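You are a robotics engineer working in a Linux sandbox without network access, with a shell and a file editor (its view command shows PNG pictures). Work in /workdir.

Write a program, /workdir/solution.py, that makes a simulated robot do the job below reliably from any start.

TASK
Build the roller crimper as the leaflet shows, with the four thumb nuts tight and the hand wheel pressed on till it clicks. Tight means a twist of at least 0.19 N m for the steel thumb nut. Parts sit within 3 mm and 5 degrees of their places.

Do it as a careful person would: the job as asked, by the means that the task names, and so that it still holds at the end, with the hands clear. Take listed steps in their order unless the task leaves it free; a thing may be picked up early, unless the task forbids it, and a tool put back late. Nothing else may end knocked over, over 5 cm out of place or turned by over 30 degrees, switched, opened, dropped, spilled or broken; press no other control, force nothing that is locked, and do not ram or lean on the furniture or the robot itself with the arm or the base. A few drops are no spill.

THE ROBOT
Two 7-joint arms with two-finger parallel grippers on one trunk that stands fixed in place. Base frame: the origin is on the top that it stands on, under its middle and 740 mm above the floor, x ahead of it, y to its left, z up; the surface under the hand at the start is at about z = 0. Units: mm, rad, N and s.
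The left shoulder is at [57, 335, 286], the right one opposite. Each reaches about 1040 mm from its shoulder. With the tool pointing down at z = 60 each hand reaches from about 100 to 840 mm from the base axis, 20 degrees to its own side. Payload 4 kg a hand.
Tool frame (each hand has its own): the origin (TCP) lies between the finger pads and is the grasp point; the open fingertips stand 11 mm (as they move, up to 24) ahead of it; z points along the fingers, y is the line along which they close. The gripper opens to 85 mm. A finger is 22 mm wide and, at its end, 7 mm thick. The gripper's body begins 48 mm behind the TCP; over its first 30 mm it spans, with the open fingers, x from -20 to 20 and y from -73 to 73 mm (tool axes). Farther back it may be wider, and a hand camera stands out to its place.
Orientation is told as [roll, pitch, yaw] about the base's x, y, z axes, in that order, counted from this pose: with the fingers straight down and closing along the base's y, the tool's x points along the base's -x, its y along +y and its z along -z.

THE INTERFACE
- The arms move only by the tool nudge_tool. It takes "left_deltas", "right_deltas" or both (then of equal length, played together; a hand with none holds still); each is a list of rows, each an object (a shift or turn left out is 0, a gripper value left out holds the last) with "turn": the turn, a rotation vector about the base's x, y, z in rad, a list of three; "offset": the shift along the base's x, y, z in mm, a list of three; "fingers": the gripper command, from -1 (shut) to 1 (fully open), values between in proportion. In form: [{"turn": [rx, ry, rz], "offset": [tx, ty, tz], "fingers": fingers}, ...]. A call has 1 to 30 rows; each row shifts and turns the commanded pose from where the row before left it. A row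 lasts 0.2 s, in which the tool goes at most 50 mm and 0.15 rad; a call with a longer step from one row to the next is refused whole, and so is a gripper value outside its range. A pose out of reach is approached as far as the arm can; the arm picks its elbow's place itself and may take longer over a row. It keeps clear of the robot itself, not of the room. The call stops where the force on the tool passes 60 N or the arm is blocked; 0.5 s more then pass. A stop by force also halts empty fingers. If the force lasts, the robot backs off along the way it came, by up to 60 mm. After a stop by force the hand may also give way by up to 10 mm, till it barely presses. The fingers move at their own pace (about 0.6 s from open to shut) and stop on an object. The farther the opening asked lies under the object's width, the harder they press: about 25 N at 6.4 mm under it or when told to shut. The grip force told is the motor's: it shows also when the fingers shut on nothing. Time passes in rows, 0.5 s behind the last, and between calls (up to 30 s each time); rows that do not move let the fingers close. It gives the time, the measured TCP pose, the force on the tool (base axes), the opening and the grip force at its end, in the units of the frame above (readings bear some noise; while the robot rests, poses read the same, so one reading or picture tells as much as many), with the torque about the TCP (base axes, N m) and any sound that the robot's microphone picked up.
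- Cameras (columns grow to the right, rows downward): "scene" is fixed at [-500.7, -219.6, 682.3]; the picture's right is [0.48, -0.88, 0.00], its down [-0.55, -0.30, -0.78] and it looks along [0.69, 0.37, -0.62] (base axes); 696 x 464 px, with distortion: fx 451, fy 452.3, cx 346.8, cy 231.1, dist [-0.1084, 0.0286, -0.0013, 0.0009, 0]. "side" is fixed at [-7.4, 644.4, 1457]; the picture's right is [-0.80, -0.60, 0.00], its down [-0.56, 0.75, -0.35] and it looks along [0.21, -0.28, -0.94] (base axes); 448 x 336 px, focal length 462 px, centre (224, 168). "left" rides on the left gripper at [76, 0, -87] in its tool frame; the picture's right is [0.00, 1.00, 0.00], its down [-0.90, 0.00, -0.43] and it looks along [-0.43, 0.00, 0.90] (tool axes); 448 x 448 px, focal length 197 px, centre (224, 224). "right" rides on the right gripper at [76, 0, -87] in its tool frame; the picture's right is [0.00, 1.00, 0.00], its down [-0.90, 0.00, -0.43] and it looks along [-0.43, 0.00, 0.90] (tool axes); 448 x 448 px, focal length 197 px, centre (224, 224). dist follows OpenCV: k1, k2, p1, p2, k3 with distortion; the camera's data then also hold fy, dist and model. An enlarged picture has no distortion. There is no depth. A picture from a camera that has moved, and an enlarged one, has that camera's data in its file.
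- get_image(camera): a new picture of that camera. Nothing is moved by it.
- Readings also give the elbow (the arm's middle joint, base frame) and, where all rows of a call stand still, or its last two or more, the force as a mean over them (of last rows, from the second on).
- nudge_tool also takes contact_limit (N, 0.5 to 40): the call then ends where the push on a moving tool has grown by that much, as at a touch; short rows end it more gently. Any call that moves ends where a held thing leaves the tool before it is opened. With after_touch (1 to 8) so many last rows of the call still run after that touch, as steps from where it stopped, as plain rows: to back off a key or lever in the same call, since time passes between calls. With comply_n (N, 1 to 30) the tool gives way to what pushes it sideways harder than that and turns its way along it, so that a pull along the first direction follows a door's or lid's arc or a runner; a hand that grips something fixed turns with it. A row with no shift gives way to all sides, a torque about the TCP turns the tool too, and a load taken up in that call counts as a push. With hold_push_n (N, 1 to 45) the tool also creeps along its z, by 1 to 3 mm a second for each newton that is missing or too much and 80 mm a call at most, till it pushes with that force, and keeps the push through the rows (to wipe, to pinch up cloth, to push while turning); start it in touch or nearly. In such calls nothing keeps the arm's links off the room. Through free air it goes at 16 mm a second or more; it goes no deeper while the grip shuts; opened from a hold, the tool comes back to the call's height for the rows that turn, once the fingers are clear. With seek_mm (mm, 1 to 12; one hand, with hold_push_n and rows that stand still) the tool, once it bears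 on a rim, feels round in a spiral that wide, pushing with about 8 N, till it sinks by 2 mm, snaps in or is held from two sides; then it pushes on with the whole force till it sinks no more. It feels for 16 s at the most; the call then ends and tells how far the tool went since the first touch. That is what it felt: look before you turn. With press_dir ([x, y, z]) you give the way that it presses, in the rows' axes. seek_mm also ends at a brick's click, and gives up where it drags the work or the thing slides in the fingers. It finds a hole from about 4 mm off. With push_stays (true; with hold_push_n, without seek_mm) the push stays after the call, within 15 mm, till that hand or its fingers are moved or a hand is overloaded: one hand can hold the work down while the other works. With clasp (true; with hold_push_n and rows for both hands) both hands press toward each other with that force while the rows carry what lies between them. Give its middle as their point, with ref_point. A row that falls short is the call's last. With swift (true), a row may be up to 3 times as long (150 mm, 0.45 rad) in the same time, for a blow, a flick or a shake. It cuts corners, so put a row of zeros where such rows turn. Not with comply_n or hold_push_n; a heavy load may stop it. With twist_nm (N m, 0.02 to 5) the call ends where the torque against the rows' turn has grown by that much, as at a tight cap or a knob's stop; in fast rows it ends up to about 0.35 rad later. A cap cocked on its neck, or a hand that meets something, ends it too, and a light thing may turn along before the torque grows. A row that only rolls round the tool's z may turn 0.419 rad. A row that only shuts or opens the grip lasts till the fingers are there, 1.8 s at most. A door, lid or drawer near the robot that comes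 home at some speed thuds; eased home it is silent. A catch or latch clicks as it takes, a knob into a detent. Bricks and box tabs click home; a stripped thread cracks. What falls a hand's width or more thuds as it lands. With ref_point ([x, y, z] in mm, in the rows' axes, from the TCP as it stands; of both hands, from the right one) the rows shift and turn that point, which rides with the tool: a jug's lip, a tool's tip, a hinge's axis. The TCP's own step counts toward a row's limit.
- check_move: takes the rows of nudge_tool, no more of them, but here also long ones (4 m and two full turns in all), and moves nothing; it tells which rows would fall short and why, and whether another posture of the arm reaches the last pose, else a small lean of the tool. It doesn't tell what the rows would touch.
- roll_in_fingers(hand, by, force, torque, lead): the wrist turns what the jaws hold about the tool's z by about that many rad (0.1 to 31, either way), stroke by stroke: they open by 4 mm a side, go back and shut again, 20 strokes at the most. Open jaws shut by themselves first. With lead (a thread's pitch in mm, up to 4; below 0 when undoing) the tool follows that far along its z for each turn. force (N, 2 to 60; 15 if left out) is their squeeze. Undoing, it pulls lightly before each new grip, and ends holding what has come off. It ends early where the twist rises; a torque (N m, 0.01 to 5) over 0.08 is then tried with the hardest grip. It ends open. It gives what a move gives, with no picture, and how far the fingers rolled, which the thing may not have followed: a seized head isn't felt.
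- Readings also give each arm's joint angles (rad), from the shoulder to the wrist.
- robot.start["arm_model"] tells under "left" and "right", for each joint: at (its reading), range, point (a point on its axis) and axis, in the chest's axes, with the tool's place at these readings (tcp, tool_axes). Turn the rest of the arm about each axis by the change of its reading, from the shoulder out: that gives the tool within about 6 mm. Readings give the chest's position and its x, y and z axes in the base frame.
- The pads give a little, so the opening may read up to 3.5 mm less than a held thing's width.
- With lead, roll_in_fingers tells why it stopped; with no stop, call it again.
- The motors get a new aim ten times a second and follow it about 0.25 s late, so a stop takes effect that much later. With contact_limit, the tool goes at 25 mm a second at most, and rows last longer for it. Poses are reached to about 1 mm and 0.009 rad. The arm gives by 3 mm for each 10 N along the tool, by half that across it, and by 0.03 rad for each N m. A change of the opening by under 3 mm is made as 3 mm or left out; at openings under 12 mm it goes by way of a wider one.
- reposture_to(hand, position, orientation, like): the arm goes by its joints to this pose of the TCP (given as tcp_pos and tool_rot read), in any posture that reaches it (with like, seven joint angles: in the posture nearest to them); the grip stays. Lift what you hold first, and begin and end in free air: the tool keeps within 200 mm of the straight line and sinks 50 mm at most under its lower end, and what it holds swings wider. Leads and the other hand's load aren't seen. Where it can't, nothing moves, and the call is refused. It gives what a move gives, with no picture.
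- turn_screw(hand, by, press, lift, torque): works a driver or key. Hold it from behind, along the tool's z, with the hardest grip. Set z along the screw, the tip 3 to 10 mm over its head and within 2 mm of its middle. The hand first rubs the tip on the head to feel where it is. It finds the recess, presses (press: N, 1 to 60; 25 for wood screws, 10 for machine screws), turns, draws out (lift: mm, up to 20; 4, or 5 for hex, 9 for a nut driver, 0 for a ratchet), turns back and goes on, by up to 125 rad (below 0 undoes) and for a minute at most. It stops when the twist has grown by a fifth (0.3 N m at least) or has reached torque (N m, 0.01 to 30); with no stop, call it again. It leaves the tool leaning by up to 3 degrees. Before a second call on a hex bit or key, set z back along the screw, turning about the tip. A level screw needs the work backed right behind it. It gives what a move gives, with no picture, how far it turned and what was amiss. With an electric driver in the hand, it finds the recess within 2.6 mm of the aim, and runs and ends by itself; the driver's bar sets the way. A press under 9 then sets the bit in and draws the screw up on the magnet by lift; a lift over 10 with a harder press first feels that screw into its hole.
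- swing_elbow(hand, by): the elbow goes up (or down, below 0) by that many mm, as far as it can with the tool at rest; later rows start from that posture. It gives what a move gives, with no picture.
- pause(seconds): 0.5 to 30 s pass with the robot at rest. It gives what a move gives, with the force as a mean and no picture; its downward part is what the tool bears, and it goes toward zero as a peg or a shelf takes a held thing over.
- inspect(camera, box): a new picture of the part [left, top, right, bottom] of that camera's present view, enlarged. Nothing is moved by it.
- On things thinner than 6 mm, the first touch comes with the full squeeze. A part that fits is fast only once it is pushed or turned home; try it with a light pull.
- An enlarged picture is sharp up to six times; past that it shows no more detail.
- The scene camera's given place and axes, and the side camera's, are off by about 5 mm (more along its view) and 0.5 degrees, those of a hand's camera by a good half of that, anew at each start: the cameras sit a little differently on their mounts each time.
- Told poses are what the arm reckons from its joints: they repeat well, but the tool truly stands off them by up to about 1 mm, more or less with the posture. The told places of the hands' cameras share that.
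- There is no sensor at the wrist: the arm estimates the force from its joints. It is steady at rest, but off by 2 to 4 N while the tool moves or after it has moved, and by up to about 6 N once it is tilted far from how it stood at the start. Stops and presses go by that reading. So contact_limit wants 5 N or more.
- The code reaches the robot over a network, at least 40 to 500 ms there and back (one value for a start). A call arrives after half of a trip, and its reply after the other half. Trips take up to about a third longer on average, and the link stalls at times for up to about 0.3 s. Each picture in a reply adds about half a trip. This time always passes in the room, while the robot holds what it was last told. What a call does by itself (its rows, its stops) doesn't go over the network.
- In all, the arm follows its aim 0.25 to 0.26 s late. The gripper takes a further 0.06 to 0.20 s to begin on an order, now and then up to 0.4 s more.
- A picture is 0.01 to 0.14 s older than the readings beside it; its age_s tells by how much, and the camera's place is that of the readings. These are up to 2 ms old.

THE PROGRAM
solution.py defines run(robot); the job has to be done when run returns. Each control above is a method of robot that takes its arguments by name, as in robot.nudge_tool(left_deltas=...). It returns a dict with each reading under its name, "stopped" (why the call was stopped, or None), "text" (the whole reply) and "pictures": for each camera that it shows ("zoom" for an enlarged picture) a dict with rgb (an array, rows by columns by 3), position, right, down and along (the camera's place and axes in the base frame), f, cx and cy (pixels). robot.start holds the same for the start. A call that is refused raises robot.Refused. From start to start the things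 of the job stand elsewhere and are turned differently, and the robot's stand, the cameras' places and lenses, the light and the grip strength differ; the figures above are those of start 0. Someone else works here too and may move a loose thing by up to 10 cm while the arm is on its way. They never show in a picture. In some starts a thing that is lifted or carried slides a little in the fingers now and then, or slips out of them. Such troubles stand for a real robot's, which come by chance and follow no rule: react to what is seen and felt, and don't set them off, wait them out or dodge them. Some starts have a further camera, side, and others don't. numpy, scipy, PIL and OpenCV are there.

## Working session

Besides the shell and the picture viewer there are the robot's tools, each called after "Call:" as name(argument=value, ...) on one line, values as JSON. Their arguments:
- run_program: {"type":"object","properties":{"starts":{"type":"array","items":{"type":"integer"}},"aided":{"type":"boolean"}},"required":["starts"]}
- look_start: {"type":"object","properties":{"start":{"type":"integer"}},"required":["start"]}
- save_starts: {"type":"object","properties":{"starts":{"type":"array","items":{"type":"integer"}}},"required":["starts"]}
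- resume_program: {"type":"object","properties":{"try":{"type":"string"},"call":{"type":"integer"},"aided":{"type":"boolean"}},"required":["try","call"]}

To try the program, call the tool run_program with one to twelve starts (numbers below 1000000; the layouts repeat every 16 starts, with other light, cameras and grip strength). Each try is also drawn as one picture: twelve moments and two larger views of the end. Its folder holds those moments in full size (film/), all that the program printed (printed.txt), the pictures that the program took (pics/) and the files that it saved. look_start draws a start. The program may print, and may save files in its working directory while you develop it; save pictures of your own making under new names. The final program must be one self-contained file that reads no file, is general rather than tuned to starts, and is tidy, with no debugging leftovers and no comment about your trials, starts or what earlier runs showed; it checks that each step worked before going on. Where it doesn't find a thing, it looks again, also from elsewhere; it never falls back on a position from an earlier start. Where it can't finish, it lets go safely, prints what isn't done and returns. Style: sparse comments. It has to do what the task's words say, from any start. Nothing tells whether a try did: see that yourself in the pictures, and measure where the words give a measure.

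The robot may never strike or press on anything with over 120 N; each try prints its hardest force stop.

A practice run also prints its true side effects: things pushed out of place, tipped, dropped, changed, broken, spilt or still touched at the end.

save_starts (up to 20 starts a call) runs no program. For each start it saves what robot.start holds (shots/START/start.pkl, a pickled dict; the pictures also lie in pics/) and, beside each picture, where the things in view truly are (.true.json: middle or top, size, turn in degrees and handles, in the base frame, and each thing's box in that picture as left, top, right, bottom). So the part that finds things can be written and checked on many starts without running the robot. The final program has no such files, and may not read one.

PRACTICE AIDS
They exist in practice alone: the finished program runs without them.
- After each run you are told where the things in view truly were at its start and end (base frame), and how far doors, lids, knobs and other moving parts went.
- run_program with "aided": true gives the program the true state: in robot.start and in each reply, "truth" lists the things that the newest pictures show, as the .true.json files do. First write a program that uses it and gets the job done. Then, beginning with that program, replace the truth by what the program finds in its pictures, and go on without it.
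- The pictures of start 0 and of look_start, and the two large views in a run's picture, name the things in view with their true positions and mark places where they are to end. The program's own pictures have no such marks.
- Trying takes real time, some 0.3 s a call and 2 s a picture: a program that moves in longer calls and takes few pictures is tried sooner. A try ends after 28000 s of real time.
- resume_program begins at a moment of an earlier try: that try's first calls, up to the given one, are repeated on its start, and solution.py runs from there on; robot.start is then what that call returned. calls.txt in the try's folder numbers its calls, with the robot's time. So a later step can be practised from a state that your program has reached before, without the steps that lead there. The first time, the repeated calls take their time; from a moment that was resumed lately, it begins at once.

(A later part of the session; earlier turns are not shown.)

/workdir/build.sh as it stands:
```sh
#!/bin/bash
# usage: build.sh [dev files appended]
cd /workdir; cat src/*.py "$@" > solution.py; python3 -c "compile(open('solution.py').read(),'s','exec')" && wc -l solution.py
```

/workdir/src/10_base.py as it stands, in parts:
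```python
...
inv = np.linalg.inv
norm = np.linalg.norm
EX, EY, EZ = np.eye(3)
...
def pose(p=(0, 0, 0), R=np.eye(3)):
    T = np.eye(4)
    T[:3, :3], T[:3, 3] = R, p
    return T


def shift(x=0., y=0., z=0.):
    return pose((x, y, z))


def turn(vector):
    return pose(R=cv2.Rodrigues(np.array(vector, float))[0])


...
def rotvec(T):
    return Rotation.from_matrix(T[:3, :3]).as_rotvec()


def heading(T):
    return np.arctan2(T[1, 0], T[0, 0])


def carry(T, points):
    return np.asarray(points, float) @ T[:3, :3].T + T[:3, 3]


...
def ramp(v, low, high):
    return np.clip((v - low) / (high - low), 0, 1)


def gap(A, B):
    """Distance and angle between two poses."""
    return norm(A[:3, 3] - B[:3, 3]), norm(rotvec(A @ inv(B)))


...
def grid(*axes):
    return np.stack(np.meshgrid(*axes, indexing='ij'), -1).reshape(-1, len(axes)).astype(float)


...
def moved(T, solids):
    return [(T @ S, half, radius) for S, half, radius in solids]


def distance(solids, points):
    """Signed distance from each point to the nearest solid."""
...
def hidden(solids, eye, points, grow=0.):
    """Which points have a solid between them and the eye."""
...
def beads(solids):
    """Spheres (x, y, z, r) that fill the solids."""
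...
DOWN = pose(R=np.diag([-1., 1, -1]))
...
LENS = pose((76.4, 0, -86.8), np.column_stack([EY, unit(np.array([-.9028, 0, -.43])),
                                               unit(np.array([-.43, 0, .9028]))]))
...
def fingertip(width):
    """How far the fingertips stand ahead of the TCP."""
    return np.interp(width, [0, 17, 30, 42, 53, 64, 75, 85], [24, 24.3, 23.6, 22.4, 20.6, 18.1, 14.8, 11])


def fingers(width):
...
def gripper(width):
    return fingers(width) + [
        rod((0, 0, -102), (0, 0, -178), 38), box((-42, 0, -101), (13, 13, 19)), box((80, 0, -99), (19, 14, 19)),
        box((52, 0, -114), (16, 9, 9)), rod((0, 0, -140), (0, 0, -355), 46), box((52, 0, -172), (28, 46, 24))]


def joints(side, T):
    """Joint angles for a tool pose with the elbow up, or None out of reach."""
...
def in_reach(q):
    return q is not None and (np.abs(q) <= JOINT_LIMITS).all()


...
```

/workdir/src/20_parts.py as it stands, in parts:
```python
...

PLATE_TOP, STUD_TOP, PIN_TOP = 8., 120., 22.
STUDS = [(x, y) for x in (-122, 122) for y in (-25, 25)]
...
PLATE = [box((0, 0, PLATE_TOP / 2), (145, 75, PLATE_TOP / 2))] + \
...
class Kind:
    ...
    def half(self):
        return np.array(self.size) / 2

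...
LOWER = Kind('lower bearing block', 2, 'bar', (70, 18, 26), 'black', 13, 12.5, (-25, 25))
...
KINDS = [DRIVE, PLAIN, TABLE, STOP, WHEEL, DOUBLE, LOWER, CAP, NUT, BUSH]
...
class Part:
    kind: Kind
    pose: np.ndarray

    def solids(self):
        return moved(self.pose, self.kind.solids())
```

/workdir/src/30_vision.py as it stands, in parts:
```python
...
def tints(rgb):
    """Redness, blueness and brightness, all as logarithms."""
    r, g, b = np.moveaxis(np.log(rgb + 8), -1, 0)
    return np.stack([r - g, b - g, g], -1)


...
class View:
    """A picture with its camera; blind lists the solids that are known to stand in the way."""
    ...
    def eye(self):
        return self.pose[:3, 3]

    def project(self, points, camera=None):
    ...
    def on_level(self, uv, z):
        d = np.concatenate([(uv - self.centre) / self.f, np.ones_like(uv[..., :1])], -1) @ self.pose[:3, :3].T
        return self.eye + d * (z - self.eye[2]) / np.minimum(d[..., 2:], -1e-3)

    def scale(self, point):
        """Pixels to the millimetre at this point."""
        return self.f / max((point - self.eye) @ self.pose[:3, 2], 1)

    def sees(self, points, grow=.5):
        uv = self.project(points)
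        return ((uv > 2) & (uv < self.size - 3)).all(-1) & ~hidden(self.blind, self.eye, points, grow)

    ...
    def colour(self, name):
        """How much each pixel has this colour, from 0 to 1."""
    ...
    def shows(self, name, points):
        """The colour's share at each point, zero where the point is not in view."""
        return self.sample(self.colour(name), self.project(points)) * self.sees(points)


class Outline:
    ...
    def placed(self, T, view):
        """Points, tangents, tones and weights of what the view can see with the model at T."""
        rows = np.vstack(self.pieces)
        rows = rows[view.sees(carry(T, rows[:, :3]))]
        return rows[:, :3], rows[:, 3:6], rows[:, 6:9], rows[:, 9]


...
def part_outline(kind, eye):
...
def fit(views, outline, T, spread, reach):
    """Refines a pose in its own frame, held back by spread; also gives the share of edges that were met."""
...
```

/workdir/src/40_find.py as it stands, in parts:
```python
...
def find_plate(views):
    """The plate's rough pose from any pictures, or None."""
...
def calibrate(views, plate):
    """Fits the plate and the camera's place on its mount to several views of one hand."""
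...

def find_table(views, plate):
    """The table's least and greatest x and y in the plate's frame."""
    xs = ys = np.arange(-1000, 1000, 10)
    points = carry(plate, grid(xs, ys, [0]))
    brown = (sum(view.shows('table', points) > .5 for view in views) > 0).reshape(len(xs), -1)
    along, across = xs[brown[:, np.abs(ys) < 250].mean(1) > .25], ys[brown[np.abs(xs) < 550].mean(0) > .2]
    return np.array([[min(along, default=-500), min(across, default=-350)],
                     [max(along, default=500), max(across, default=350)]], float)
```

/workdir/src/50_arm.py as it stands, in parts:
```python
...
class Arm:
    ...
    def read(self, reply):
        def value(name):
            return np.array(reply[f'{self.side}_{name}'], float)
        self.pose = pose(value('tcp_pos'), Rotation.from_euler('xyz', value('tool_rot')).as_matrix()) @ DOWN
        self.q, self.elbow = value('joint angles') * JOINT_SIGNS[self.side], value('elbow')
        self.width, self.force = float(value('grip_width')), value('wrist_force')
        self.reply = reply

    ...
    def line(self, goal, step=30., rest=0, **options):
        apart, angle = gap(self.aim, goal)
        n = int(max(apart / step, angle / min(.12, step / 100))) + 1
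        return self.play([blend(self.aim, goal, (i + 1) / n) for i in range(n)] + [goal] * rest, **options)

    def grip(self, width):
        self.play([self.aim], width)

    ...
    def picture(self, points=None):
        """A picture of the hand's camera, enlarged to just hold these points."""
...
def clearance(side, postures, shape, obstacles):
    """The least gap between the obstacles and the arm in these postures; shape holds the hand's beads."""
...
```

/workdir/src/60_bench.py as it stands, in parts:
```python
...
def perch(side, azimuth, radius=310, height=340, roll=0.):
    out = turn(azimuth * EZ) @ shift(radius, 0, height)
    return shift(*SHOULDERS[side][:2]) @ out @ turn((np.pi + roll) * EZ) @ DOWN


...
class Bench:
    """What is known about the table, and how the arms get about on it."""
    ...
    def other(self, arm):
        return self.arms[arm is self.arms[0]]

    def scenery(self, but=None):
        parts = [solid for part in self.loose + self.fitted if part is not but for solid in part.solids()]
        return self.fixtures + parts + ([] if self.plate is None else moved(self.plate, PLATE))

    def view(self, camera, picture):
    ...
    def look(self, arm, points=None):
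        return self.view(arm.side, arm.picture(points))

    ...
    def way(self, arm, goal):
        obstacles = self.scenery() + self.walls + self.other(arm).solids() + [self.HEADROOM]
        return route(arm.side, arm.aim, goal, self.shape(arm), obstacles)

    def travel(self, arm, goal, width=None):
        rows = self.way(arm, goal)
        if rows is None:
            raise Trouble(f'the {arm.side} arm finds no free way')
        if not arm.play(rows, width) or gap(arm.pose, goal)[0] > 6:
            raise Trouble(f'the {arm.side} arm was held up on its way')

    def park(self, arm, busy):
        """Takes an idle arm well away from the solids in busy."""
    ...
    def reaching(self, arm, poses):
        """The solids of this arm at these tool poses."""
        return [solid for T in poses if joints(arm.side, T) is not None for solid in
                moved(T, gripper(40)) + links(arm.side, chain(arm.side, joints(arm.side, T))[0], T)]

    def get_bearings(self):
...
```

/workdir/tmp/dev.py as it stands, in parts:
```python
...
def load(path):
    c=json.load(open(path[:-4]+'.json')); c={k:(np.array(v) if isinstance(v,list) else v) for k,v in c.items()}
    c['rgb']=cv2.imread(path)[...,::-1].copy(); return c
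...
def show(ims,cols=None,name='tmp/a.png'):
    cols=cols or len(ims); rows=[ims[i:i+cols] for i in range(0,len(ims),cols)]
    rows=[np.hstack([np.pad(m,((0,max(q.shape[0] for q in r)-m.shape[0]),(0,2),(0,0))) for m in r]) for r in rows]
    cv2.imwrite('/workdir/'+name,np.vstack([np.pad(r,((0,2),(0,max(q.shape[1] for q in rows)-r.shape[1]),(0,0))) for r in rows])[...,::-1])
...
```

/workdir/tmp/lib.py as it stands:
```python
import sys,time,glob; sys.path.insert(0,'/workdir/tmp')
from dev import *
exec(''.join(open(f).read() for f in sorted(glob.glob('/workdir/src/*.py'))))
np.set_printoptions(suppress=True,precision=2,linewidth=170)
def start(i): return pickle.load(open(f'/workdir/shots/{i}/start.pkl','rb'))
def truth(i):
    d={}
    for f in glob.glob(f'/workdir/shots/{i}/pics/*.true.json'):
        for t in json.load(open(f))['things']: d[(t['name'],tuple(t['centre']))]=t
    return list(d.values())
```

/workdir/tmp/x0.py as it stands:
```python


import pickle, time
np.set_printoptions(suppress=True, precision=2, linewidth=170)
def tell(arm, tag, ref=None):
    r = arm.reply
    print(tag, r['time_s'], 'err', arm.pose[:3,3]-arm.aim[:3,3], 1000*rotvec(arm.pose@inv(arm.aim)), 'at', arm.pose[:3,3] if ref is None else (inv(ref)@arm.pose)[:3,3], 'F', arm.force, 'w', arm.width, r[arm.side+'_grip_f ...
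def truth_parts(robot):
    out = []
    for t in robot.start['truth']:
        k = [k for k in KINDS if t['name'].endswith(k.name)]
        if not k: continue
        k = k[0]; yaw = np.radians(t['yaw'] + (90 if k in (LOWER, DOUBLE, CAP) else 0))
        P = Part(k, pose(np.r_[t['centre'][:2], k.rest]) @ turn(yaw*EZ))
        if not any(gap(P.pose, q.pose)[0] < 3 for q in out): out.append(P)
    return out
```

```bash
cd /workdir; python3 - <<'EOF'
p='src/40_find.py'; s=open(p).read()
s=s[:s.index('def find_table')]+'''def find_table(views, plate):
    """The table's least and greatest x and y in the plate's frame."""
    steps = np.arange(-1000, 1001, 10)
    points = carry(plate, grid(steps, steps, [0]))
    brown = sum(view.shows('table', points) > .5 for view in views).reshape(len(steps), -1) > 0
    seen = sum(view.sees(points, 15) for view in views).reshape(len(steps), -1) > 0
    edges = []
    for on, known, across in ((brown, seen, np.abs(steps) < 300), (brown.T, seen.T, np.abs(steps) < 550)):
        off = steps[(on[:, across].sum(1) < .25 * known[:, across].sum(1)) & (known[:, across].mean(1) > .2)]
        edges.append([max(off[off < -300], default=-700), min(off[off > 300], default=700)])
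    return np.array(edges, float).T
'''
open(p,'w').write(s)
EOF
cat > tmp/t1.py <<'EOF'
exec(open('/workdir/tmp/lib.py').read())
class R: pass
for i in range(36):
    r=R(); r.start=start(i); b=Bench(r)
    V=[b.view(c,p) for c,p in r.start['pictures'].items()]
    P=find_plate(V); V2=[v for v,c in zip(V,r.start['pictures']) if c!='side']
    print(i,P[:2,3],np.degrees(heading(P)).round(),find_table(V,P).ravel(),find_table(V2,P).ravel(), len(V))
EOF
python3 tmp/t1.py
```

```text
0 [366. 126.] -134.0 [-630. -430.  620.  390.] [-630. -430.  610.  370.] 4
1 [370. 158.] -90.0 [-660. -420.  630.  390.] [-660. -490.  630.  390.] 4
2 [370. 150.] -90.0 [-670. -590.  630.  390.] [-670. -590.  630.  390.] 4
3 [266. 150.] -90.0 [-620. -420.  630.  390.] [-700. -420.  630.  390.] 4
4 [366. 150.] -90.0 [-640. -430.  630.  390.] [-640. -460.  630.  390.] 4
5 [370. 154.] -90.0 [-690. -420.  630.  400.] [-690. -440.  630.  400.] 4
6 [366. 130.] -134.0 [-640. -430.  630.  390.] [-630. -430.  630.  380.] 4
7 [318. 206.] -90.0 [-660. -440.  640.  390.] [-700. -440.  640.  390.] 4
8 [ 226. -102.] -94.0 [-640. -450.  640.  410.] [-640. -440.  640.  420.] 4
9 [370. 150.] -90.0 [-700. -420.  630.  390.] [-700. -450.  630.  390.] 4
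10 [370. 150.] -90.0 [-630. -420.  630.  390.] [-700. -590.  630.  390.] 4
11 [318. 194.] -90.0 [-630. -430.  620.  380.] [-630. -520.  620.  380.] 4
12 [366. 150.] -90.0 [-620. -430.  630.  390.] [-620. -430.  630.  390.] 4
13 [318. 198.] -90.0 [-640. -420.  620.  390.] [-640. -420.  620.  390.] 4
14 [370. 150.] -90.0 [-630. -430.  620.  380.] [-630. -430.  620.  390.] 4
15 [366. 150.] -90.0 [-620. -440.  620.  380.] [-620. -440.  630.  380.] 4
16 [362. 130.] -134.0 [-630. -440.  630.  390.] [-700. -440.  630.  370.] 4
17 [366. 150.] -90.0 [-660. -430.  630.  390.] [-660. -620.  630.  390.] 4
18 [370. 154.] -90.0 [-640. -430.  630.  390.] [-640. -460.  630.  390.] 4
19 [278. 150.] -92.0 [-630. -430.  630.  390.] [-630. -440.  640.  450.] 4
20 [370. 154.] -90.0 [-630. -430.  630.  390.] [-630. -430.  630.  390.] 4
21 [374. 150.] -90.0 [-620. -430.  640.  400.] [-620. -430.  640.  400.] 4
22 [362. 126.] -134.0 [-630. -430.  640.  380.] [-630. -430.  640.  390.] 4
23 [318. 198.] -90.0 [-640. -440.  630.  380.] [-640. -440.  620.  380.] 4
24 [210. -94.] -92.0 [-620. -440.  640.  400.] [-700. -440.  630.  400.] 4
25 [366. 154.] -90.0 [-620. -420.  630.  390.] [-700. -580.  630.  390.] 4
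26 [370. 150.] -90.0 [-620. -420.  640.  380.] [-600. -420.  640.  380.] 4
27 [322. 202.] -90.0 [-620. -430.  630.  380.] [-620. -470.  630.  380.] 4
28 [366. 150.] -90.0 [-630. -420.  630.  380.] [-630. -420.  630.  380.] 4
29 [322. 202.] -90.0 [-630. -440.  630.  390.] [-620. -420.  630.  390.] 4
30 [370. 146.] -90.0 [-630. -430.  620.  380.] [-600. -430.  610.  380.] 4
31 [370. 150.] -90.0 [-620. -420.  630.  390.] [-620. -700.  630.  390.] 4
32 [366. 130.] -134.0 [-650. -430.  620.  390.] [-650. -430.  620.  400.] 4
33 [366. 146.] -90.0 [-630. -420.  620.  380.] [-630. -420.  620.  380.] 4
34 [370. 154.] -90.0 [-630. -420.  630.  380.] [-630. -420.  630.  380.] 4
35 [270. 146.] -90.0 [-620. -430.  630.  390.] [-620. -430.  630.  390.] 4
```

```bash
cd /workdir; cat >> src/20_parts.py <<'EOF'


def span(kind, yaw):
    """The part's width between fingers that close at this yaw."""
    return kind.size[0] if kind.form == 'bar' and abs(np.sin(yaw)) > .5 else kind.size[1]


def hold(kind, yaw, tilt=0.):
    """The tool's pose in the part's frame; a tilt is about the line along which the fingers close."""
    slide = 8 * np.sin(tilt)
    drop = 8 * np.cos(tilt) + (11 - abs(slide)) * abs(np.sin(tilt))
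    return shift(z=kind.half[2] - kind.bite + drop) @ turn(yaw * EZ) @ DOWN @ turn(tilt * EY) @ \
        shift(x=slide, z=8 - fingertip(span(kind, yaw)))
EOF
cat > tmp/x2.py <<'EOF'
def corners(kind, T, grow=0):
    h = kind.half + grow
    if kind.form == 'roller': h[0] = 160
    return carry(T, grid(*[(-a, a) for a in h]))
def best_q(arm, poses):
    ok = [T for T in poses if in_reach(joints(arm.side, T))]
    return min(ok, key=lambda T: abs(joints(arm.side, T)[6]))
def variants(kind):
    return [turn(a*EZ) for a in (np.arange(0, 6.28, .2) if kind.form == 'ring' else (0, np.pi))]
LOG = []
def snap(b, arm, pts, tag, **k):
    p = arm.picture(pts); LOG.append(dict(p, tag=tag, tcp=arm.pose, width=arm.width, side=arm.side, mount=arm.mount, tint=b.tints[arm.side], plate=b.plate, **k)); pickle.dump(LOG, open('log.pkl','wb')); return b.view(arm.side, p)
def pick(b, arm, part, yaw=None):
    kind = part.kind
    T = best_q(arm, [part.pose @ S @ hold(kind, 0) for S in variants(kind)]) if yaw is None else part.pose @ hold(kind, yaw)
    G = inv(part.pose) @ T
    b.travel(arm, T @ shift(z=-75), kind.size[1] + 14)
    v = snap(b, arm, corners(kind, part.pose, 15), 'table', kind=kind.name, T=part.pose)
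    P, share = fit([v], lambda eye: part_outline(kind, eye), part.pose, [5,5,.05,.001,.001,1e-4 if kind.form=='ring' else .05], 3)
    print(kind.name, 'fit', (inv(part.pose)@P)[:3,3], rotvec(inv(part.pose)@P)*57.3, share)
    part.pose = P
    arm.line(P @ G @ shift(z=-25)); arm.line(P @ G, 4, contact_limit=8); tell(arm, 'down')
    arm.grip(0); tell(arm, 'shut')
    b.loose.remove(part); arm.part, arm.grasp = part, inv(arm.pose) @ P
    arm.line(arm.aim @ shift(z=-75), rest=2); tell(arm, 'lifted')
def in_hand(b, arm):
    kind = arm.part.kind; part, arm.part = arm.part, None
    v = snap(b, arm, corners(kind, arm.pose @ arm.grasp, 6), 'hand', kind=kind.name, T=arm.pose @ arm.grasp); arm.part = part
    tool = v.told @ inv(LENS)
    P, share = fit([v], lambda eye: part_outline(kind, eye), tool @ arm.grasp, [3,3,.7,.005,.02,1e-4 if kind.form=='ring' else .02], 2)
    d = inv(tool @ arm.grasp) @ P
    print('in hand', d[:3,3], 1000*rotvec(d), share, 'grasp', (inv(tool)@P)[:3,3], 1000*rotvec(inv(tool)@P@DOWN))
    arm.grasp = inv(tool) @ P
    return tool
def restore(robot, start):
    b = Bench(robot); b.plate, b.fixtures, b.walls, b.tints, mounts, parts = pickle.loads(bytes.fromhex(STATE))
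    for a, m in zip(b.arms, mounts): a.mount = m
    b.loose = [Part([k for k in KINDS if k.name == n][0], T) for n, T in parts]
    return b
EOF
cat > tmp/x3.py <<'EOF'
def run(robot):
    b = Bench(robot); b.get_bearings(); b.loose = truth_parts(robot)
    for arm in b.arms:
        print(arm.q); s = b.calibrate(arm); print(arm.side, s, b.plate[:3,3], np.degrees(heading(b.plate)), arm.mount[:3,3], 1000*rotvec(arm.mount), arm.q)
    pickle.dump((b.plate,b.fixtures,b.walls,b.tints,[a.mount for a in b.arms],[(p.kind.name,p.pose) for p in b.loose]),open('state.pkl','wb'))
    arm = b.arms[1]
    part = [p for p in b.loose if p.kind is LOWER][0]
    pick(b, arm, part)
    seat = b.plate @ shift(122, 0, PLATE_TOP + 13) @ turn(np.pi/2*EZ)
    T = best_q(arm, [seat @ S @ inv(arm.grasp) for S in variants(LOWER)]); seat = T @ arm.grasp
    up = STUD_TOP - PLATE_TOP
    b.travel(arm, shift(z=up + 25) @ T); arm.line(shift(z=up + 8) @ T); tell(arm, 'hover', b.plate)
    tool = in_hand(b, arm)
    snap(b, arm, None, 'hover')
    bias = inv(arm.pose) @ tool
    T = seat @ inv(arm.grasp) @ inv(bias)
    for dx, dy in [(0,0),(1,0),(2,0),(3,0),(-1,0),(-2,0),(-3,0),(0,1),(0,2),(0,3),(0,-1),(0,-2),(0,-3)]:
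        S = b.plate @ shift(dx, dy) @ inv(b.plate)
        arm.line(S @ shift(z=up + 4) @ T)
        arm.line(S @ shift(z=up - 8) @ T, 2.5, contact_limit=7)
        print(dx, dy, 'depth', (arm.pose @ inv(T))[2,3] - up, (inv(b.plate)[:3,:3] @ (arm.pose[:3,3]-T[:3,3]))[:2], arm.force, (arm.reply['stopped'] or '')[:50])
        arm.line(shift(z=T[2,3] + up + 4 - arm.aim[2,3]) @ arm.aim)
    in_hand(b, arm)
    arm.line(shift(z=up + 4) @ T)
    arm.line(shift(z=-2) @ T, 4, contact_limit=8); tell(arm, 'seated', b.plate); print((inv(b.plate) @ arm.pose @ bias @ arm.grasp)[:3,3])
    arm.grip(28); arm.line(shift(z=130) @ arm.aim); tell(arm, 'out')
    snap(b, arm, None, 'done')
EOF
./build.sh tmp/x0.py tmp/x2.py tmp/x3.py
```

```text
934 solution.py
```

Call:
run_program(starts=[2], aided=true)

```text
start 2: the program ran to its end; ended at 120 s after 72 calls; force stops 0; side effects: none; picture: runs/009_start2/film.png
truly, at the start (base frame, mm): lower bearing block middle [180.0, -86.0, 13.0], turned -49.0 degrees; lower bearing block middle [494.0, -191.0, 13.0], turned -61.0 degrees; plain roller middle [296.0, 334.0, 23.0], turned -86.0 degrees; double bearing block middle [242.0, -327.0, 15.0], turned 70.0 degrees; double bearing block middle [486.0, -20.0, 15.0], turned -151.0 degrees; drive roller middle [380.0, 420.0, 23.0], turned -87.0 degrees; bearing cap middle [352.0, -284.0, 14.0], turned 62.0 degrees; bearing cap middle [543.0, -265.0, 14.0], turned -32.0 degrees; spring bush middle [437.0, -122.0, 8.0], turned -145.0 degrees; spring bush middle [230.0, 49.0, 8.0], turned 64.0 degrees; spring bush middle [484.0, -134.0, 8.0], turned -153.0 degrees; spring bush middle [196.0, -177.0, 8.0], turned 37.0 degrees; feed table middle [366.0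, 491.0, 20.0], turned -1.0 degrees; depth stop middle [383.0, 648.0, 26.0], turned -70.0 degrees; steel thumb nut middle [111.0, -170.0, 7.0], turned 0.0 degrees; steel thumb nut middle [246.0, -103.0, 7.0], turned 30.0 degrees
truly, at the end (base frame, mm): lower bearing block middle [368.0, 28.0, 23.0], turned -90.0 degrees; lower bearing block middle [494.0, -191.0, 13.0], turned -61.0 degrees; plain roller middle [296.0, 334.0, 23.0], turned -86.0 degrees; double bearing block middle [242.0, -327.0, 15.0], turned 70.0 degrees; double bearing block middle [486.0, -20.0, 15.0], turned -151.0 degrees; drive roller middle [380.0, 420.0, 23.0], turned -87.0 degrees; bearing cap middle [352.0, -284.0, 14.0], turned 62.0 degrees; bearing cap middle [543.0, -265.0, 14.0], turned -32.0 degrees; spring bush middle [437.0, -122.0, 8.0], turned -145.0 degrees; spring bush middle [230.0, 49.0, 8.0], turned 64.0 degrees; spring bush middle [484.0, -134.0, 8.0], turned -153.0 degrees; spring bush middle [196.0, -177.0, 8.0], turned 37.0 degrees; feed table middle [366.0, 491.0, 20.0], turned -1.0 degrees; depth stop middle [383.0, 648.0, 26.0], turned -70.0 degrees; steel thumb nut middle [111.0, -170.0, 7.0], turned 0.0 degrees; steel thumb nut middle [246.0, -103.0, 7.0], turned 30.0 degrees
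 -0.68 -0.75] [-0.67  0.22  0.16  1.97 -0.04  0.95 -1.65]
[ 0.09  0.06  0.13  1.53 -0.01  1.55  0.  ]
right 0.9839208541406439 [367.46 149.63   0.  ] -90.34069488505057 [-0.09 -5.45  2.54] [2.12 1.17 0.63] [ 0.61  0.84  0.9   1.19 -0.64  1.38 -1.27]
lower bearing block fit [-0.15  0.47 -0.03] [-0.   -0.01 -0.29] 0.803921568627451
down 62.8 err [-0.28  0.44  0.09] [-3.6  -0.29  0.03] at [179.3 -85.3  37.8] F [-0.4  0.8  0.8] w 31.6 0.1 
shut 64.0 err [-0.38  0.34 -0.01] [-3.6  -0.29  0.03] at [179.2 -85.4  37.7] F [-0.5  0.8  0.9] w 17.9 39.3 
lifted 65.5 err [-0.86  0.64  0.79] [-3.6  -0.29  0.03] at [178.7 -85.1 113.5] F [-0.2  0.5 -2.2] w 17.9 39.7 
hover 69.1 err [0.12 0.37 0.07] [-0.08 -0.13  0.32] at [121.13   0.06 165.8 ] F [-0.1  0.8  0.3] w 17.9 39.9 
in hand [-0.92  0.22 -4.07] [-0.69 18.02 -6.31] 0.8432058546531712 grasp [-0.8   0.2  28.81] [   24.92     3.5  -3135.17]
0 0 depth -5.981489771228013 [-0.26  0.09] [ 0.5  2.  -0.5] 
1 0 depth -6.281489771228024 [ 0.74 -0.  ] [-0.5  1.9  0.6] 
2 0 depth -5.363689058262295 [1.23 0.2 ] [-0.4  1.9 -1.3] 
3 0 depth 0.7185102287719758 [2.83 0.41] [ 0.5 -0.4 -0.2] stopped in row 5 (right hand): the force on the to
-1 0 depth 1.8232099892053668 [-1.36 -0.52] [-0.9 -0.5  1. ] stopped in row 5 (right hand): the force on the to
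-2 0 depth -4.39314934148868 [-1.06  0.19] [-0.1  0.6  0. ] stopped in row 5 (right hand): the force on the to
-3 0 depth 0.36366780122577325 [-3.56 -0.03] [-0.8  0.9 -0.8] stopped in row 5 (right hand): the force on the to
0 1 depth -1.774874477284385 [-0.07  1.79] [0.4 0.5 0.1] stopped in row 5 (right hand): the force on the to
0 2 depth -1.6472635539104772 [0.23 1.39] [0.8 1.2 1.2] stopped in row 5 (right hand): the force on the to
0 3 depth -0.7225426192417501 [-0.28  2.99] [-0.4 -0.4 -1.9] stopped in row 5 (right hand): the force on the to
0 -1 depth -9.074874477284396 [ 0.54 -1.1 ] [ 0.4 -1.6 -0.4] 
0 -2 depth -2.0748744772843963 [-0.05 -2.21] [-0.1 -0.8  1.9] stopped in row 5 (right hand): the force on the to
0 -3 depth 1.4927886880975478 [ 0.25 -3.01] [ 0.   0.5 -0.4] stopped in row 5 (right hand): the force on the to
in hand [-0.11 -0.03 -0.06] [-2.03 10.47  2.26] 0.8336798336798336 grasp [-0.91  0.22 28.87] [   41.37     0.4  -3137.29]
seated 117.2 err [-0.01  0.16  1.15] [-0.88 -2.66 -0.11] at [121.32   1.16  48.  ] F [-0.3  0.3  0. ] w 17.9 40.0 
[121.89  -0.04  20.09]
out 119.7 err [-0.61  0.06  1.65] [ 1.13 -4.66 -0.08] at [367.3  28.2 178.5] F [ 0.2 -0.2 -0.4] w 28.5 0.0
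```

```bash
cd /workdir; sed -i 's/PLATE_TOP, STUD_TOP, PIN_TOP = 8., 120., 22./PLATE_TOP, STUD_TOP, PIN_TOP = 10., 122., 24./' src/20_parts.py
cat >> tmp/lib.py <<'EOF'
KN={k.name:k for k in KINDS}
def logview(e,mount=None):
    return View(e,e['tint'],e['mount'] if mount is None else mount,moved(e['tcp'],fingers(e['width'])))
def overlay(v,items,k=2,gamma=.7):
    im=cv2.resize((255*(np.clip(v.rgb,0,255)/255)**gamma).astype(np.uint8),None,fx=k,fy=k,interpolation=cv2.INTER_CUBIC)
    for outline,T,col in items:
        p=outline(carry(inv(T),v.eye)).placed(T,v)[0]
        for u in v.project(carry(T,p)): cv2.circle(im,tuple(np.round(((u+.5)*k-.5)*8).astype(int)),8,col,-1,cv2.LINE_AA,3)
    return im
def ol(kind): return lambda eye: part_outline(kind,eye)
EOF
python3 - <<'EOF'
exec(open('tmp/lib.py').read())
L=pickle.load(open('runs/009_start2/log.pkl','rb')); ims=[]
for e in L:
    v=logview(e)
    if 'kind' in e:
        k=KN[e['kind']]; P,s=fit([v],ol(k),e['T'],[5,5,5,.02,.02,.05],3); print((inv(e['T'])@P)[:3,3],rotvec(inv(e['T'])@P)*1000,s)
        ims.append(overlay(v,[(ol(k),P,(0,255,0))]))
    else: ims.append(overlay(v,[],1))
show([ims[0],ims[1],ims[2],ims[4]],2)
EOF
```

```text
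[-1.08  0.5  -2.44] [-0.47  3.84 -3.7 ] 1.0
[-1.89 -0.06 -3.28] [-2.35 19.9  -7.57] 0.8423490348289212
[-0.9  -0.08  0.93] [-1.19 11.66  1.23] 0.8932778932778931
```

View /workdir/tmp/a.png

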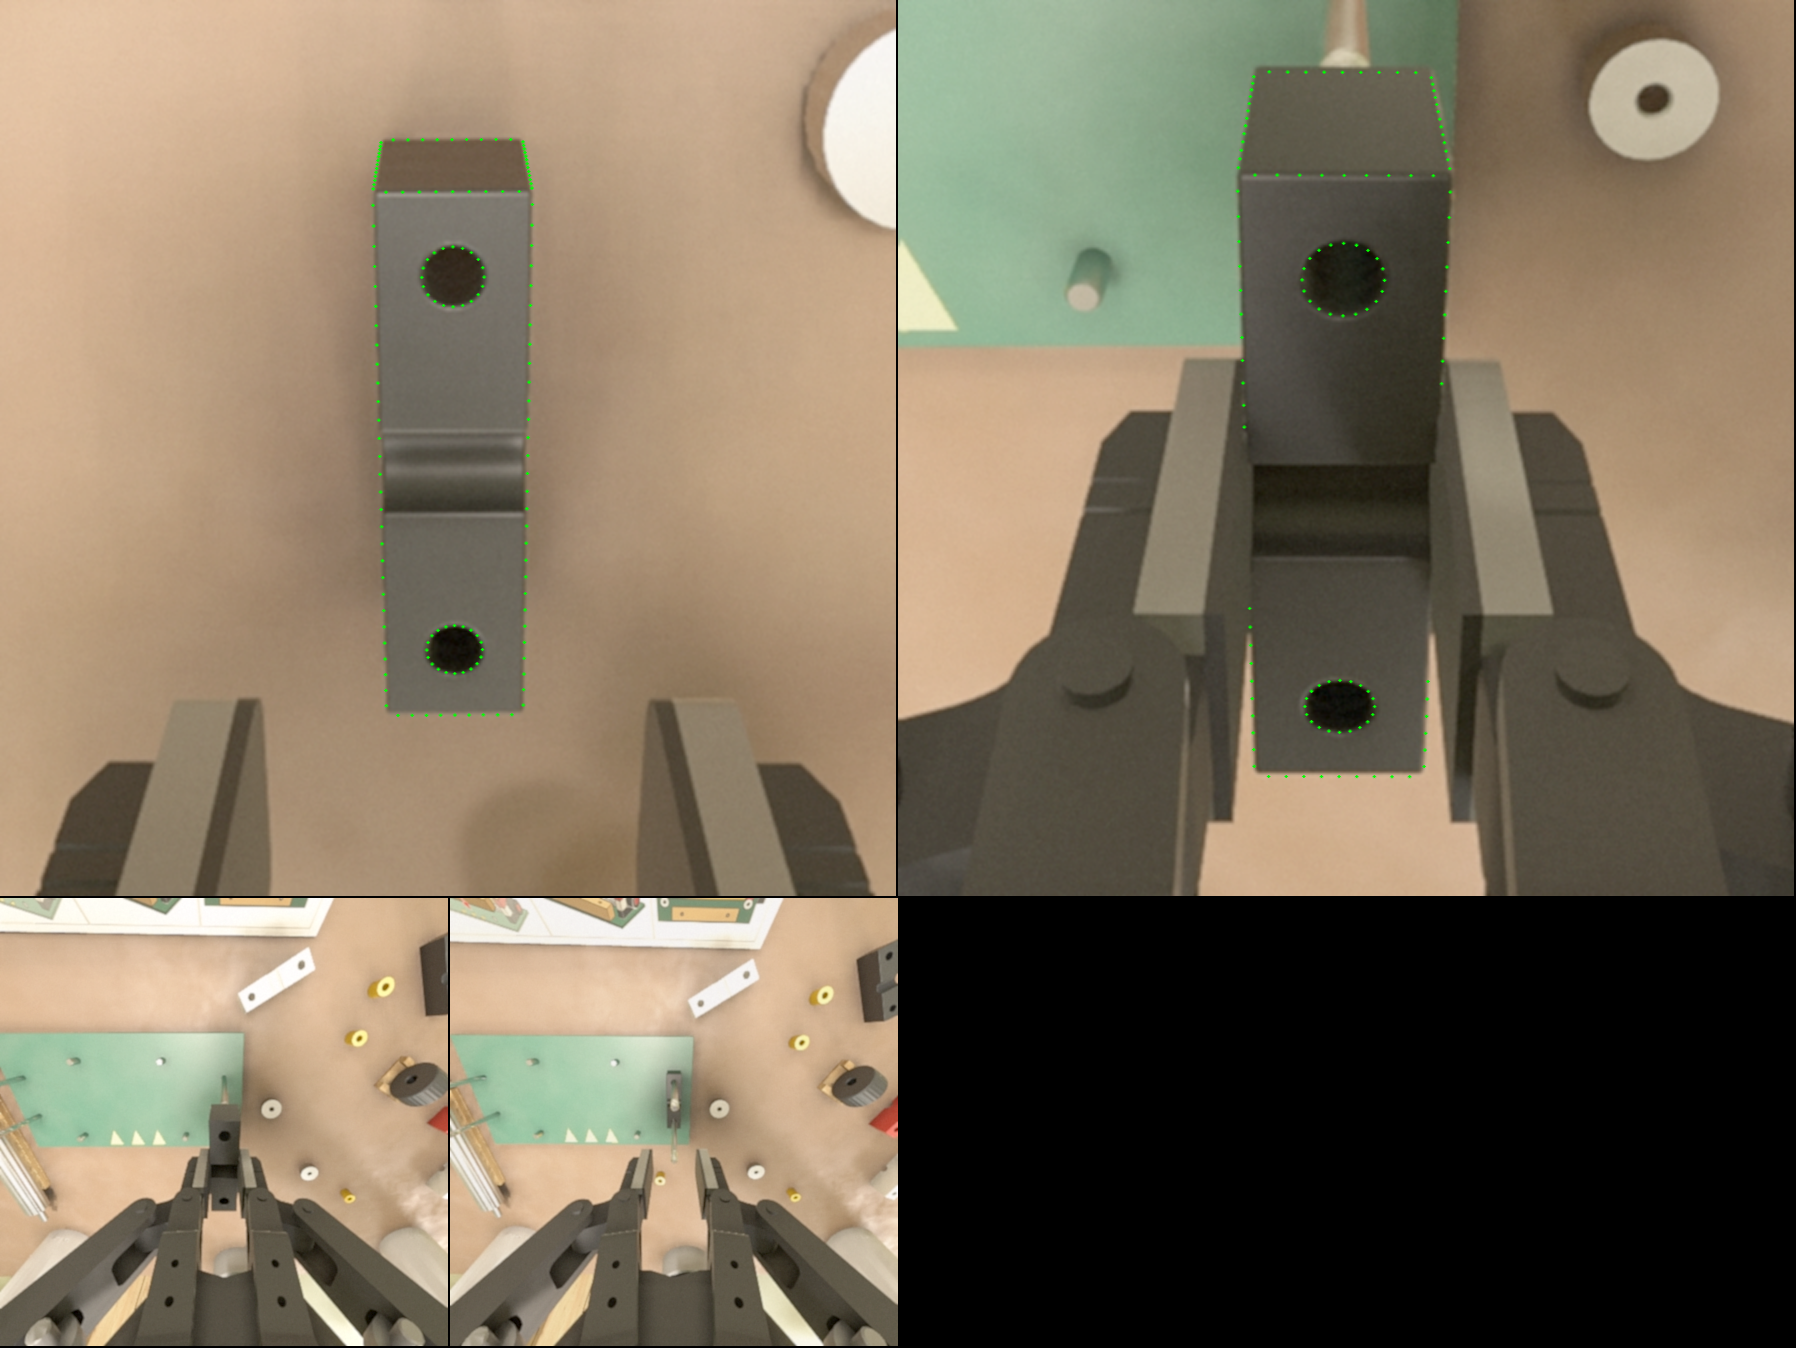

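```bash
cd /workdir; cat >> src/40_find.py <<'EOF'


def hull_points(solid):
    T, half, radius = solid
    if not radius:
        return carry(T, grid(*[(-h, h) for h in half]))
    angles = np.arange(16) * np.pi / 8
    return carry(T, [(radius * np.cos(a), radius * np.sin(a), z) for a in angles for z in (-half[2], half[2])])


def matches(view, kind, near, reach):
    """Places within reach of near where the part's silhouette fits its colour, as (score, pose)."""
    cell = max(kind.size[0] / 80, 1.)
    lean = norm((view.eye - near)[:2]) / (view.eye[2] - near[2])
    n = int((norm(kind.half[:2]) + kind.half[2] * min(lean, 2) * 1.3 + 8) / cell)
    m = n + int(reach / cell)
    points = near + cell * grid(np.arange(-m, m + 1), np.arange(-m, m + 1), [0])
    seen = view.sees(points, 3)
    evidence = np.where(seen, view.shows(kind.colour, points), .35).reshape(2 * m + 1, -1).astype(np.float32)
    yaws = [0] if kind.form == 'ring' else np.arange(0, np.pi, np.pi / (90 if kind.size[0] > 100 else 36))
    corners, scores = hull_points(kind.solids()[0]), []
    blur = int(2 * max(4, 2.5 / view.scale(near)) / cell) | 1
    for yaw in yaws:
        rays = carry(pose(near) @ turn(yaw * EZ), corners) - view.eye
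        flat = (view.eye + rays * (near[2] - view.eye[2]) / rays[:, 2:] - near)[:, 1::-1] / cell + n
        inside = np.zeros((2 * n + 1, 2 * n + 1), np.uint8)
        cv2.fillConvexPoly(inside, cv2.convexHull(np.round(16 * flat).astype(np.int32)), 1, shift=4)
        band = cv2.dilate(inside, np.ones((blur + 2, blur + 2), np.uint8)) - cv2.dilate(inside, None)
        inside = cv2.erode(inside, None)
        kernel = inside / max(inside.sum(), 1) - band / max(band.sum(), 1)
        scores.append(cv2.matchTemplate(evidence, kernel.astype(np.float32), cv2.TM_CCORR))
    best, which = np.max(scores, 0), np.argmax(scores, 0)
    peaks = (best > .4) & (best == cv2.dilate(best, np.ones((int(24 / cell) | 1,) * 2, np.uint8)))
    return sorted(((float(best[i, j]), pose(near + cell * np.array([i + n - m, j + n - m, 0])) @
                    turn(yaws[which[i, j]] * EZ)) for i, j in np.argwhere(peaks)), key=lambda found: -found[0])


def sightings(view, kind, allowed):
    """Every place where the view seems to show this kind of part; allowed tells which points may hold one."""
    mask = (view.colour(kind.colour) > .5).astype(np.uint8)
    uv = np.argwhere(mask)[:, ::-1]
    points = view.on_level(uv, kind.rest)
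    wrong = ~(allowed(points) & view.sees(points, 3))
    mask[uv[wrong, 1], uv[wrong, 0]] = 0
    count, labels = cv2.connectedComponents(cv2.morphologyEx(mask, cv2.MORPH_CLOSE, np.ones((3, 3), np.uint8)))
    found = []
    for label in range(1, count):
        blob = points[(labels[uv[:, 1], uv[:, 0]] == label) & ~wrong]
        if len(blob) < 12:
            continue
        extent, middle = np.ptp(blob, axis=0).max(), (blob.min(0) + blob.max(0)) / 2
        if len(blob) / view.scale(middle) ** 2 > .25 * kind.size[0] * kind.size[1] and extent < 500:
            found += matches(view, kind, middle, 10 + abs(extent - kind.size[0]) / 2)
    return found
EOF
cat > src/65_survey.py <<'EOF'


class Survey(Bench):
    """Keeps track of where the loose parts lie."""

    def __init__(self, robot):
        super().__init__(robot)
        self.cells, self.lookouts = None, []

    def open_table(self, points):
        local = carry(inv(self.plate), points)
        low, high = self.edges
        inside = ((local[:, :2] > low + 20) & (local[:, :2] < high - 30)).all(1)
        return inside & (distance(moved(self.plate, PLATE[:1]) + self.fixtures, points * [1, 1, 0]) > 3)

    def wanted(self, kind):
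        elsewhere = self.fitted + [arm.part for arm in self.arms if arm.part]
        return kind.count - sum(part.kind is kind for part in elsewhere)

    def missing(self, score=.7):
        return [kind for kind in KINDS
                if sum(part.kind is kind and part.score > score for part in self.loose) < self.wanted(kind)]

    def note(self, view):
        """Adds what the view shows to the list of loose parts."""
        found = [Part(kind, T, score * ramp(view.scale(T[:3, 3]), -.6, .6))
                 for kind in KINDS if self.wanted(kind) for score, T in sightings(view, kind, self.open_table)]
        kept = []
        for part in sorted(self.loose + found, key=lambda part: -part.score):
            if sum(p.kind is part.kind for p in kept) < self.wanted(part.kind) and not any(map(part.overlaps, kept)):
                kept.append(part)
        self.loose = kept

    def covers(self, camera, blind):
        local = carry(inv(camera), self.cells)
        seen = (np.abs(local[:, :2]).max(1) < 1.02 * local[:, 2]) & (local[:, 2] < 450)
        seen[seen] = ~hidden(blind, camera[:3, 3], self.cells[seen], 12)
        return seen

    def plan_lookouts(self):
        (x0, y0), (x1, y1) = self.edges
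        cells = carry(self.plate, grid(np.arange(x0, x1, 25), np.arange(y0, y1, 25), [10]))
        self.cells = cells[self.open_table(cells)]
        shape, still = beads(gripper(85)), self.scenery() + self.walls
        for arm, azimuth, radius, roll in itertools.product(self.arms, np.arange(-2.8, 2.9, .4), (260, 400, 540),
                                                            (-1.2, 0, 1.2)):
            T = perch(arm.side, azimuth, radius, 230, roll)
            if clearance(arm.side, [joints(arm.side, T)], shape, still) > 30:
                self.lookouts.append((arm, T, self.covers(T @ LENS, self.fixtures + moved(T, fingers(85)))))

    def search(self, interest, done, views=16):
        """Looks at the table's cells, those of most interest first, until done() holds."""
        lookouts = [lookout for lookout in self.lookouts if not lookout[0].part]
        while views and lookouts and not done():
            gains = [interest @ seen / (1500 + gap(T, arm.pose)[0]) for arm, T, seen in lookouts]
            arm, T, seen = lookouts.pop(int(np.argmax(gains)))
            self.park(self.other(arm), self.reaching(arm, [T]))
            if self.way(arm, T):
                self.travel(arm, T, 85)
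                self.note(self.look(arm))
                interest, views = np.where(seen, .15 * interest, interest), views - 1
EOF
python3 - <<'EOF'
p='/workdir/src/20_parts.py'; s=open(p).read()
s=s.replace('''    pose: np.ndarray

    def solids(self):
        return moved(self.pose, self.kind.solids())
''','''    pose: np.ndarray
    score: float = 1.

    def solids(self):
        return moved(self.pose, self.kind.solids())

    def overlaps(self, other):
        if gap(self.pose, other.pose)[0] > self.kind.half[0] + other.kind.half[0] + 20:
            return False
        spheres = beads(other.solids()[:1])
        return (distance(self.solids()[:1], spheres[:, :3]) - spheres[:, 3]).min() < -1
''')
open(p,'w').write(s)
EOF
cat > tmp/x4.py <<'EOF'
def run(robot):
    b = Survey(robot); V = b.get_bearings(); log = []
    def keep(v):
        log.append(dict(rgb=v.rgb.astype(np.uint8), told=v.told, pose=v.pose, f=v.f, centre=v.centre, bulge=v.bulge, size=v.size, table=v.table, blind=v.blind))
    for v in V: keep(v)
    for arm in b.arms:
        s = b.calibrate(arm); print(arm.side, s, b.plate[:3,3], np.degrees(heading(b.plate)), arm.mount[:3,3], 1000*rotvec(arm.mount), arm.q)
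    t = time.process_time(); b.plan_lookouts(); print(len(b.lookouts), time.process_time()-t)
    b.note = keep
    b.search(np.exp(-(norm(b.cells - b.plate[:3,3], axis=1)/600)**2), lambda: False, 14)
    pickle.dump((b.plate,b.edges,b.fixtures,log),open('views.pkl','wb'))
EOF
./build.sh tmp/x0.py tmp/x4.py
```

```text
1001 solution.py
```

Call:
run_program(starts=[0,3])

```text
start 0: the program ran to its end; ended at 151 s after 52 calls; force stops 0; side effects: none; picture: runs/010_start0/film.png
truly, at the start (base frame, mm): lower bearing block middle [84.0, 67.0, 13.0], turned 91.0 degrees; lower bearing block middle [289.0, -310.0, 13.0], turned -86.0 degrees; plain roller middle [482.0, 266.0, 23.0], turned -135.0 degrees; double bearing block middle [210.0, -29.0, 15.0], turned -49.0 degrees; double bearing block middle [181.0, 153.0, 15.0], turned 70.0 degrees; drive roller middle [585.0, 280.0, 23.0], turned -133.0 degrees; bearing cap middle [484.0, 67.0, 14.0], turned 143.0 degrees; bearing cap middle [56.0, -150.0, 14.0], turned -1.0 degrees; spring bush middle [22.0, 163.0, 8.0], turned -7.0 degrees; spring bush middle [37.0, -245.0, 8.0], turned 126.0 degrees; spring bush middle [-53.0, -183.0, 8.0], turned -48.0 degrees; spring bush middle [95.0, -37.0, 8.0], turned -28.0 degrees; feed table middle [475.0, 500.0, 20.0], turned -133.0 degrees; depth stop middle [732.0, 396.0, 26.0], turned 54.0 degrees; steel thumb nut middle [-96.0, 0.0, 7.0], turned -41.0 degrees; steel thumb nut middle [-72.0, 105.0, 7.0], turned -161.0 degrees
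truly, at the end (base frame, mm): lower bearing block middle [84.0, 67.0, 13.0], turned 91.0 degrees; lower bearing block middle [289.0, -310.0, 13.0], turned -86.0 degrees; plain roller middle [482.0, 266.0, 23.0], turned -135.0 degrees; double bearing block middle [210.0, -29.0, 15.0], turned -49.0 degrees; double bearing block middle [181.0, 153.0, 15.0], turned 70.0 degrees; drive roller middle [585.0, 280.0, 23.0], turned -133.0 degrees; bearing cap middle [484.0, 67.0, 14.0], turned 143.0 degrees; bearing cap middle [56.0, -150.0, 14.0], turned -1.0 degrees; spring bush middle [22.0, 163.0, 8.0], turned -7.0 degrees; spring bush middle [37.0, -245.0, 8.0], turned 126.0 degrees; spring bush middle [-53.0, -183.0, 8.0], turned -48.0 degrees; spring bush middle [95.0, -37.0, 8.0], turned -28.0 degrees; feed table middle [475.0, 500.0, 20.0], turned -133.0 degrees; depth stop middle [732.0, 396.0, 26.0], turned 54.0 degrees; steel thumb nut middle [-96.0, 0.0, 7.0], turned -41.0 degrees; steel thumb nut middle [-72.0, 105.0, 7.0], turned -161.0 degrees
left 0.9881348144996102 [366.6  127.39   0.  ] -134.8202021346068 [ 1.08 -0.16 -3.63] [-4.77 -0.38 -0.58] [-0.53  0.24 -0.06  1.94  0.02  0.96 -1.72]
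right 0.9830278232757039 [365.84 127.79   0.  ] -134.91814361583124 [ 1.4  -0.11 -4.84] [-4.3  -2.77 -1.93] [ 0.69  0.73  0.61  1.24 -0.41  1.28 -1.41]
102 0.27415023500000046

start 3: the program ran to its end; ended at 200 s after 54 calls; force stops 0; side effects: none; picture: runs/010_start3/film.png
truly, at the start (base frame, mm): lower bearing block middle [163.0, -280.0, 13.0], turned 25.0 degrees; lower bearing block middle [113.0, -30.0, 13.0], turned -93.0 degrees; plain roller middle [266.0, 344.0, 23.0], turned -98.0 degrees; double bearing block middle [105.0, 144.0, 15.0], turned -138.0 degrees; double bearing block middle [386.0, -286.0, 15.0], turned -32.0 degrees; drive roller middle [318.0, 417.0, 23.0], turned -93.0 degrees; bearing cap middle [133.0, -181.0, 14.0], turned -69.0 degrees; bearing cap middle [544.0, -116.0, 14.0], turned -123.0 degrees; spring bush middle [291.0, -79.0, 8.0], turned 105.0 degrees; spring bush middle [245.0, -69.0, 8.0], turned -33.0 degrees; spring bush middle [60.0, -260.0, 8.0], turned -76.0 degrees; spring bush middle [460.0, -164.0, 8.0], turned 16.0 degrees; feed table middle [211.0, 633.0, 20.0], turned -177.0 degrees; depth stop middle [113.0, 496.0, 26.0], turned -2.0 degrees; steel thumb nut middle [36.0, -177.0, 7.0], turned 112.0 degrees; steel thumb nut middle [342.0, -65.0, 7.0], turned -98.0 degrees
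truly, at the end (base frame, mm): lower bearing block middle [163.0, -280.0, 13.0], turned 25.0 degrees; lower bearing block middle [113.0, -30.0, 13.0], turned -93.0 degrees; plain roller middle [266.0, 344.0, 23.0], turned -98.0 degrees; double bearing block middle [105.0, 144.0, 15.0], turned -138.0 degrees; double bearing block middle [386.0, -286.0, 15.0], turned -32.0 degrees; drive roller middle [318.0, 417.0, 23.0], turned -93.0 degrees; bearing cap middle [133.0, -181.0, 14.0], turned -69.0 degrees; bearing cap middle [544.0, -116.0, 14.0], turned -123.0 degrees; spring bush middle [291.0, -79.0, 8.0], turned 105.0 degrees; spring bush middle [245.0, -69.0, 8.0], turned -33.0 degrees; spring bush middle [60.0, -260.0, 8.0], turned -76.0 degrees; spring bush middle [460.0, -164.0, 8.0], turned 16.0 degrees; feed table middle [211.0, 633.0, 20.0], turned -177.0 degrees; depth stop middle [113.0, 496.0, 26.0], turned -2.0 degrees; steel thumb nut middle [36.0, -177.0, 7.0], turned 112.0 degrees; steel thumb nut middle [342.0, -65.0, 7.0], turned -98.0 degrees
left 0.9855037750560334 [268.14 148.88   0.  ] -89.98039887814211 [1.91 2.01 4.84] [ 1.49 -5.32 -3.47] [-0.52  0.04 -0.22  2.18  0.01  0.91 -1.71]
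right 0.982856759757356 [269.2  148.94   0.  ] -90.10246968908062 [ 2.99 -1.81 -1.78] [-5.29 -0.68 -1.57] [ 0.66  0.8   1.03  1.38 -0.68  1.34 -1.19]
124 0.2933135870000001
```

```bash
ls /workdir/runs
```

```text
002_start1
003_start1
004_start1
005_start1
006_start5
008_start2
009_start2
010_start0
010_start3
```

```bash
cd /workdir; cat >> tmp/lib.py <<'EOF'
class R: pass
def mkview(e):
    v=View.__new__(View); v.__dict__.update(e); v.rgb=v.rgb.astype(np.float32); v.maps={}; return v
def true_parts(i):
    r=R(); r.start={'truth':truth(i)}; g=dict(globals()); exec(open('/workdir/tmp/x0.py').read(),g); return g['truth_parts'](r)
def survey(path):
    i=int(path.split('start')[1]); r=R(); r.start=start(i); b=Survey(r)
    b.plate,b.edges,b.fixtures,log=pickle.load(open(path+'/views.pkl','rb'))
    return i,b,[mkview(e) for e in log]
def boxes(im,v,parts,k=1,col=(255,0,255)):
    for p in parts:
        if v.sees(p.pose[None,:3,3])[0]:
            u=(v.project(hull_points(p.solids()[0]))*k).astype(np.int32); cv2.polylines(im,[cv2.convexHull(u)],True,col,1)
            cv2.putText(im,p.kind.name.split()[0][:3]+'%.2f'%p.score,tuple(map(int,u.max(0))),0,.35,(0,0,255))
    return im
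EOF
cat > tmp/t2.py <<'EOF'
exec(open('/workdir/tmp/lib.py').read())
for path in sys.argv[1:]:
    i,b,V=survey(path); T=true_parts(i); ims=[]; t=time.time(); hist=[]
    for v in V:
        b.note(v); hist.append(len(b.missing()))
        old,b.loose=b.loose,[]; b.note(v); ims.append(boxes(v.rgb.astype(np.uint8).copy(),v,b.loose)[:448,-448:] if v.size[0]<600 else boxes(v.rgb.astype(np.uint8).copy(),v,b.loose)[:448,150:598]); b.loose=old
    print(path,hist,round((time.time()-t)/len(V)/2,2))
    out=[]
    for p in sorted(b.loose,key=lambda p:p.kind.name):
        d=[(gap(p.pose,q.pose)[0],q) for q in T if q.kind is p.kind]; e,q=min(d,key=lambda x:x[0]) if d else (99,None)
        a=0 if q is None or p.kind.form=='ring' else (np.degrees(heading(p.pose)-heading(q.pose))+90)%180-90
        out.append(f"{p.kind.name.split()[0][:3]}{p.kind.name.split()[-1][:3]} {p.score:.2f} "+(f"{e:.0f}/{a:.0f}" if e<15 else str(p.pose[:2,3].round())))
    print('  ',' | '.join(out))
    print('   unmatched',[(q.kind.name,q.pose[:2,3]) for q in T if not any(p.kind is q.kind and gap(p.pose,q.pose)[0]<15 for p in b.loose)])
show(ims[:16],4)
EOF
python3 tmp/t2.py runs/010_start3 runs/010_start0
```

```text
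Still running in the background as job /tmp/bash_jobs.1000/56cd7a4fe6c0 (pid 2121).
```

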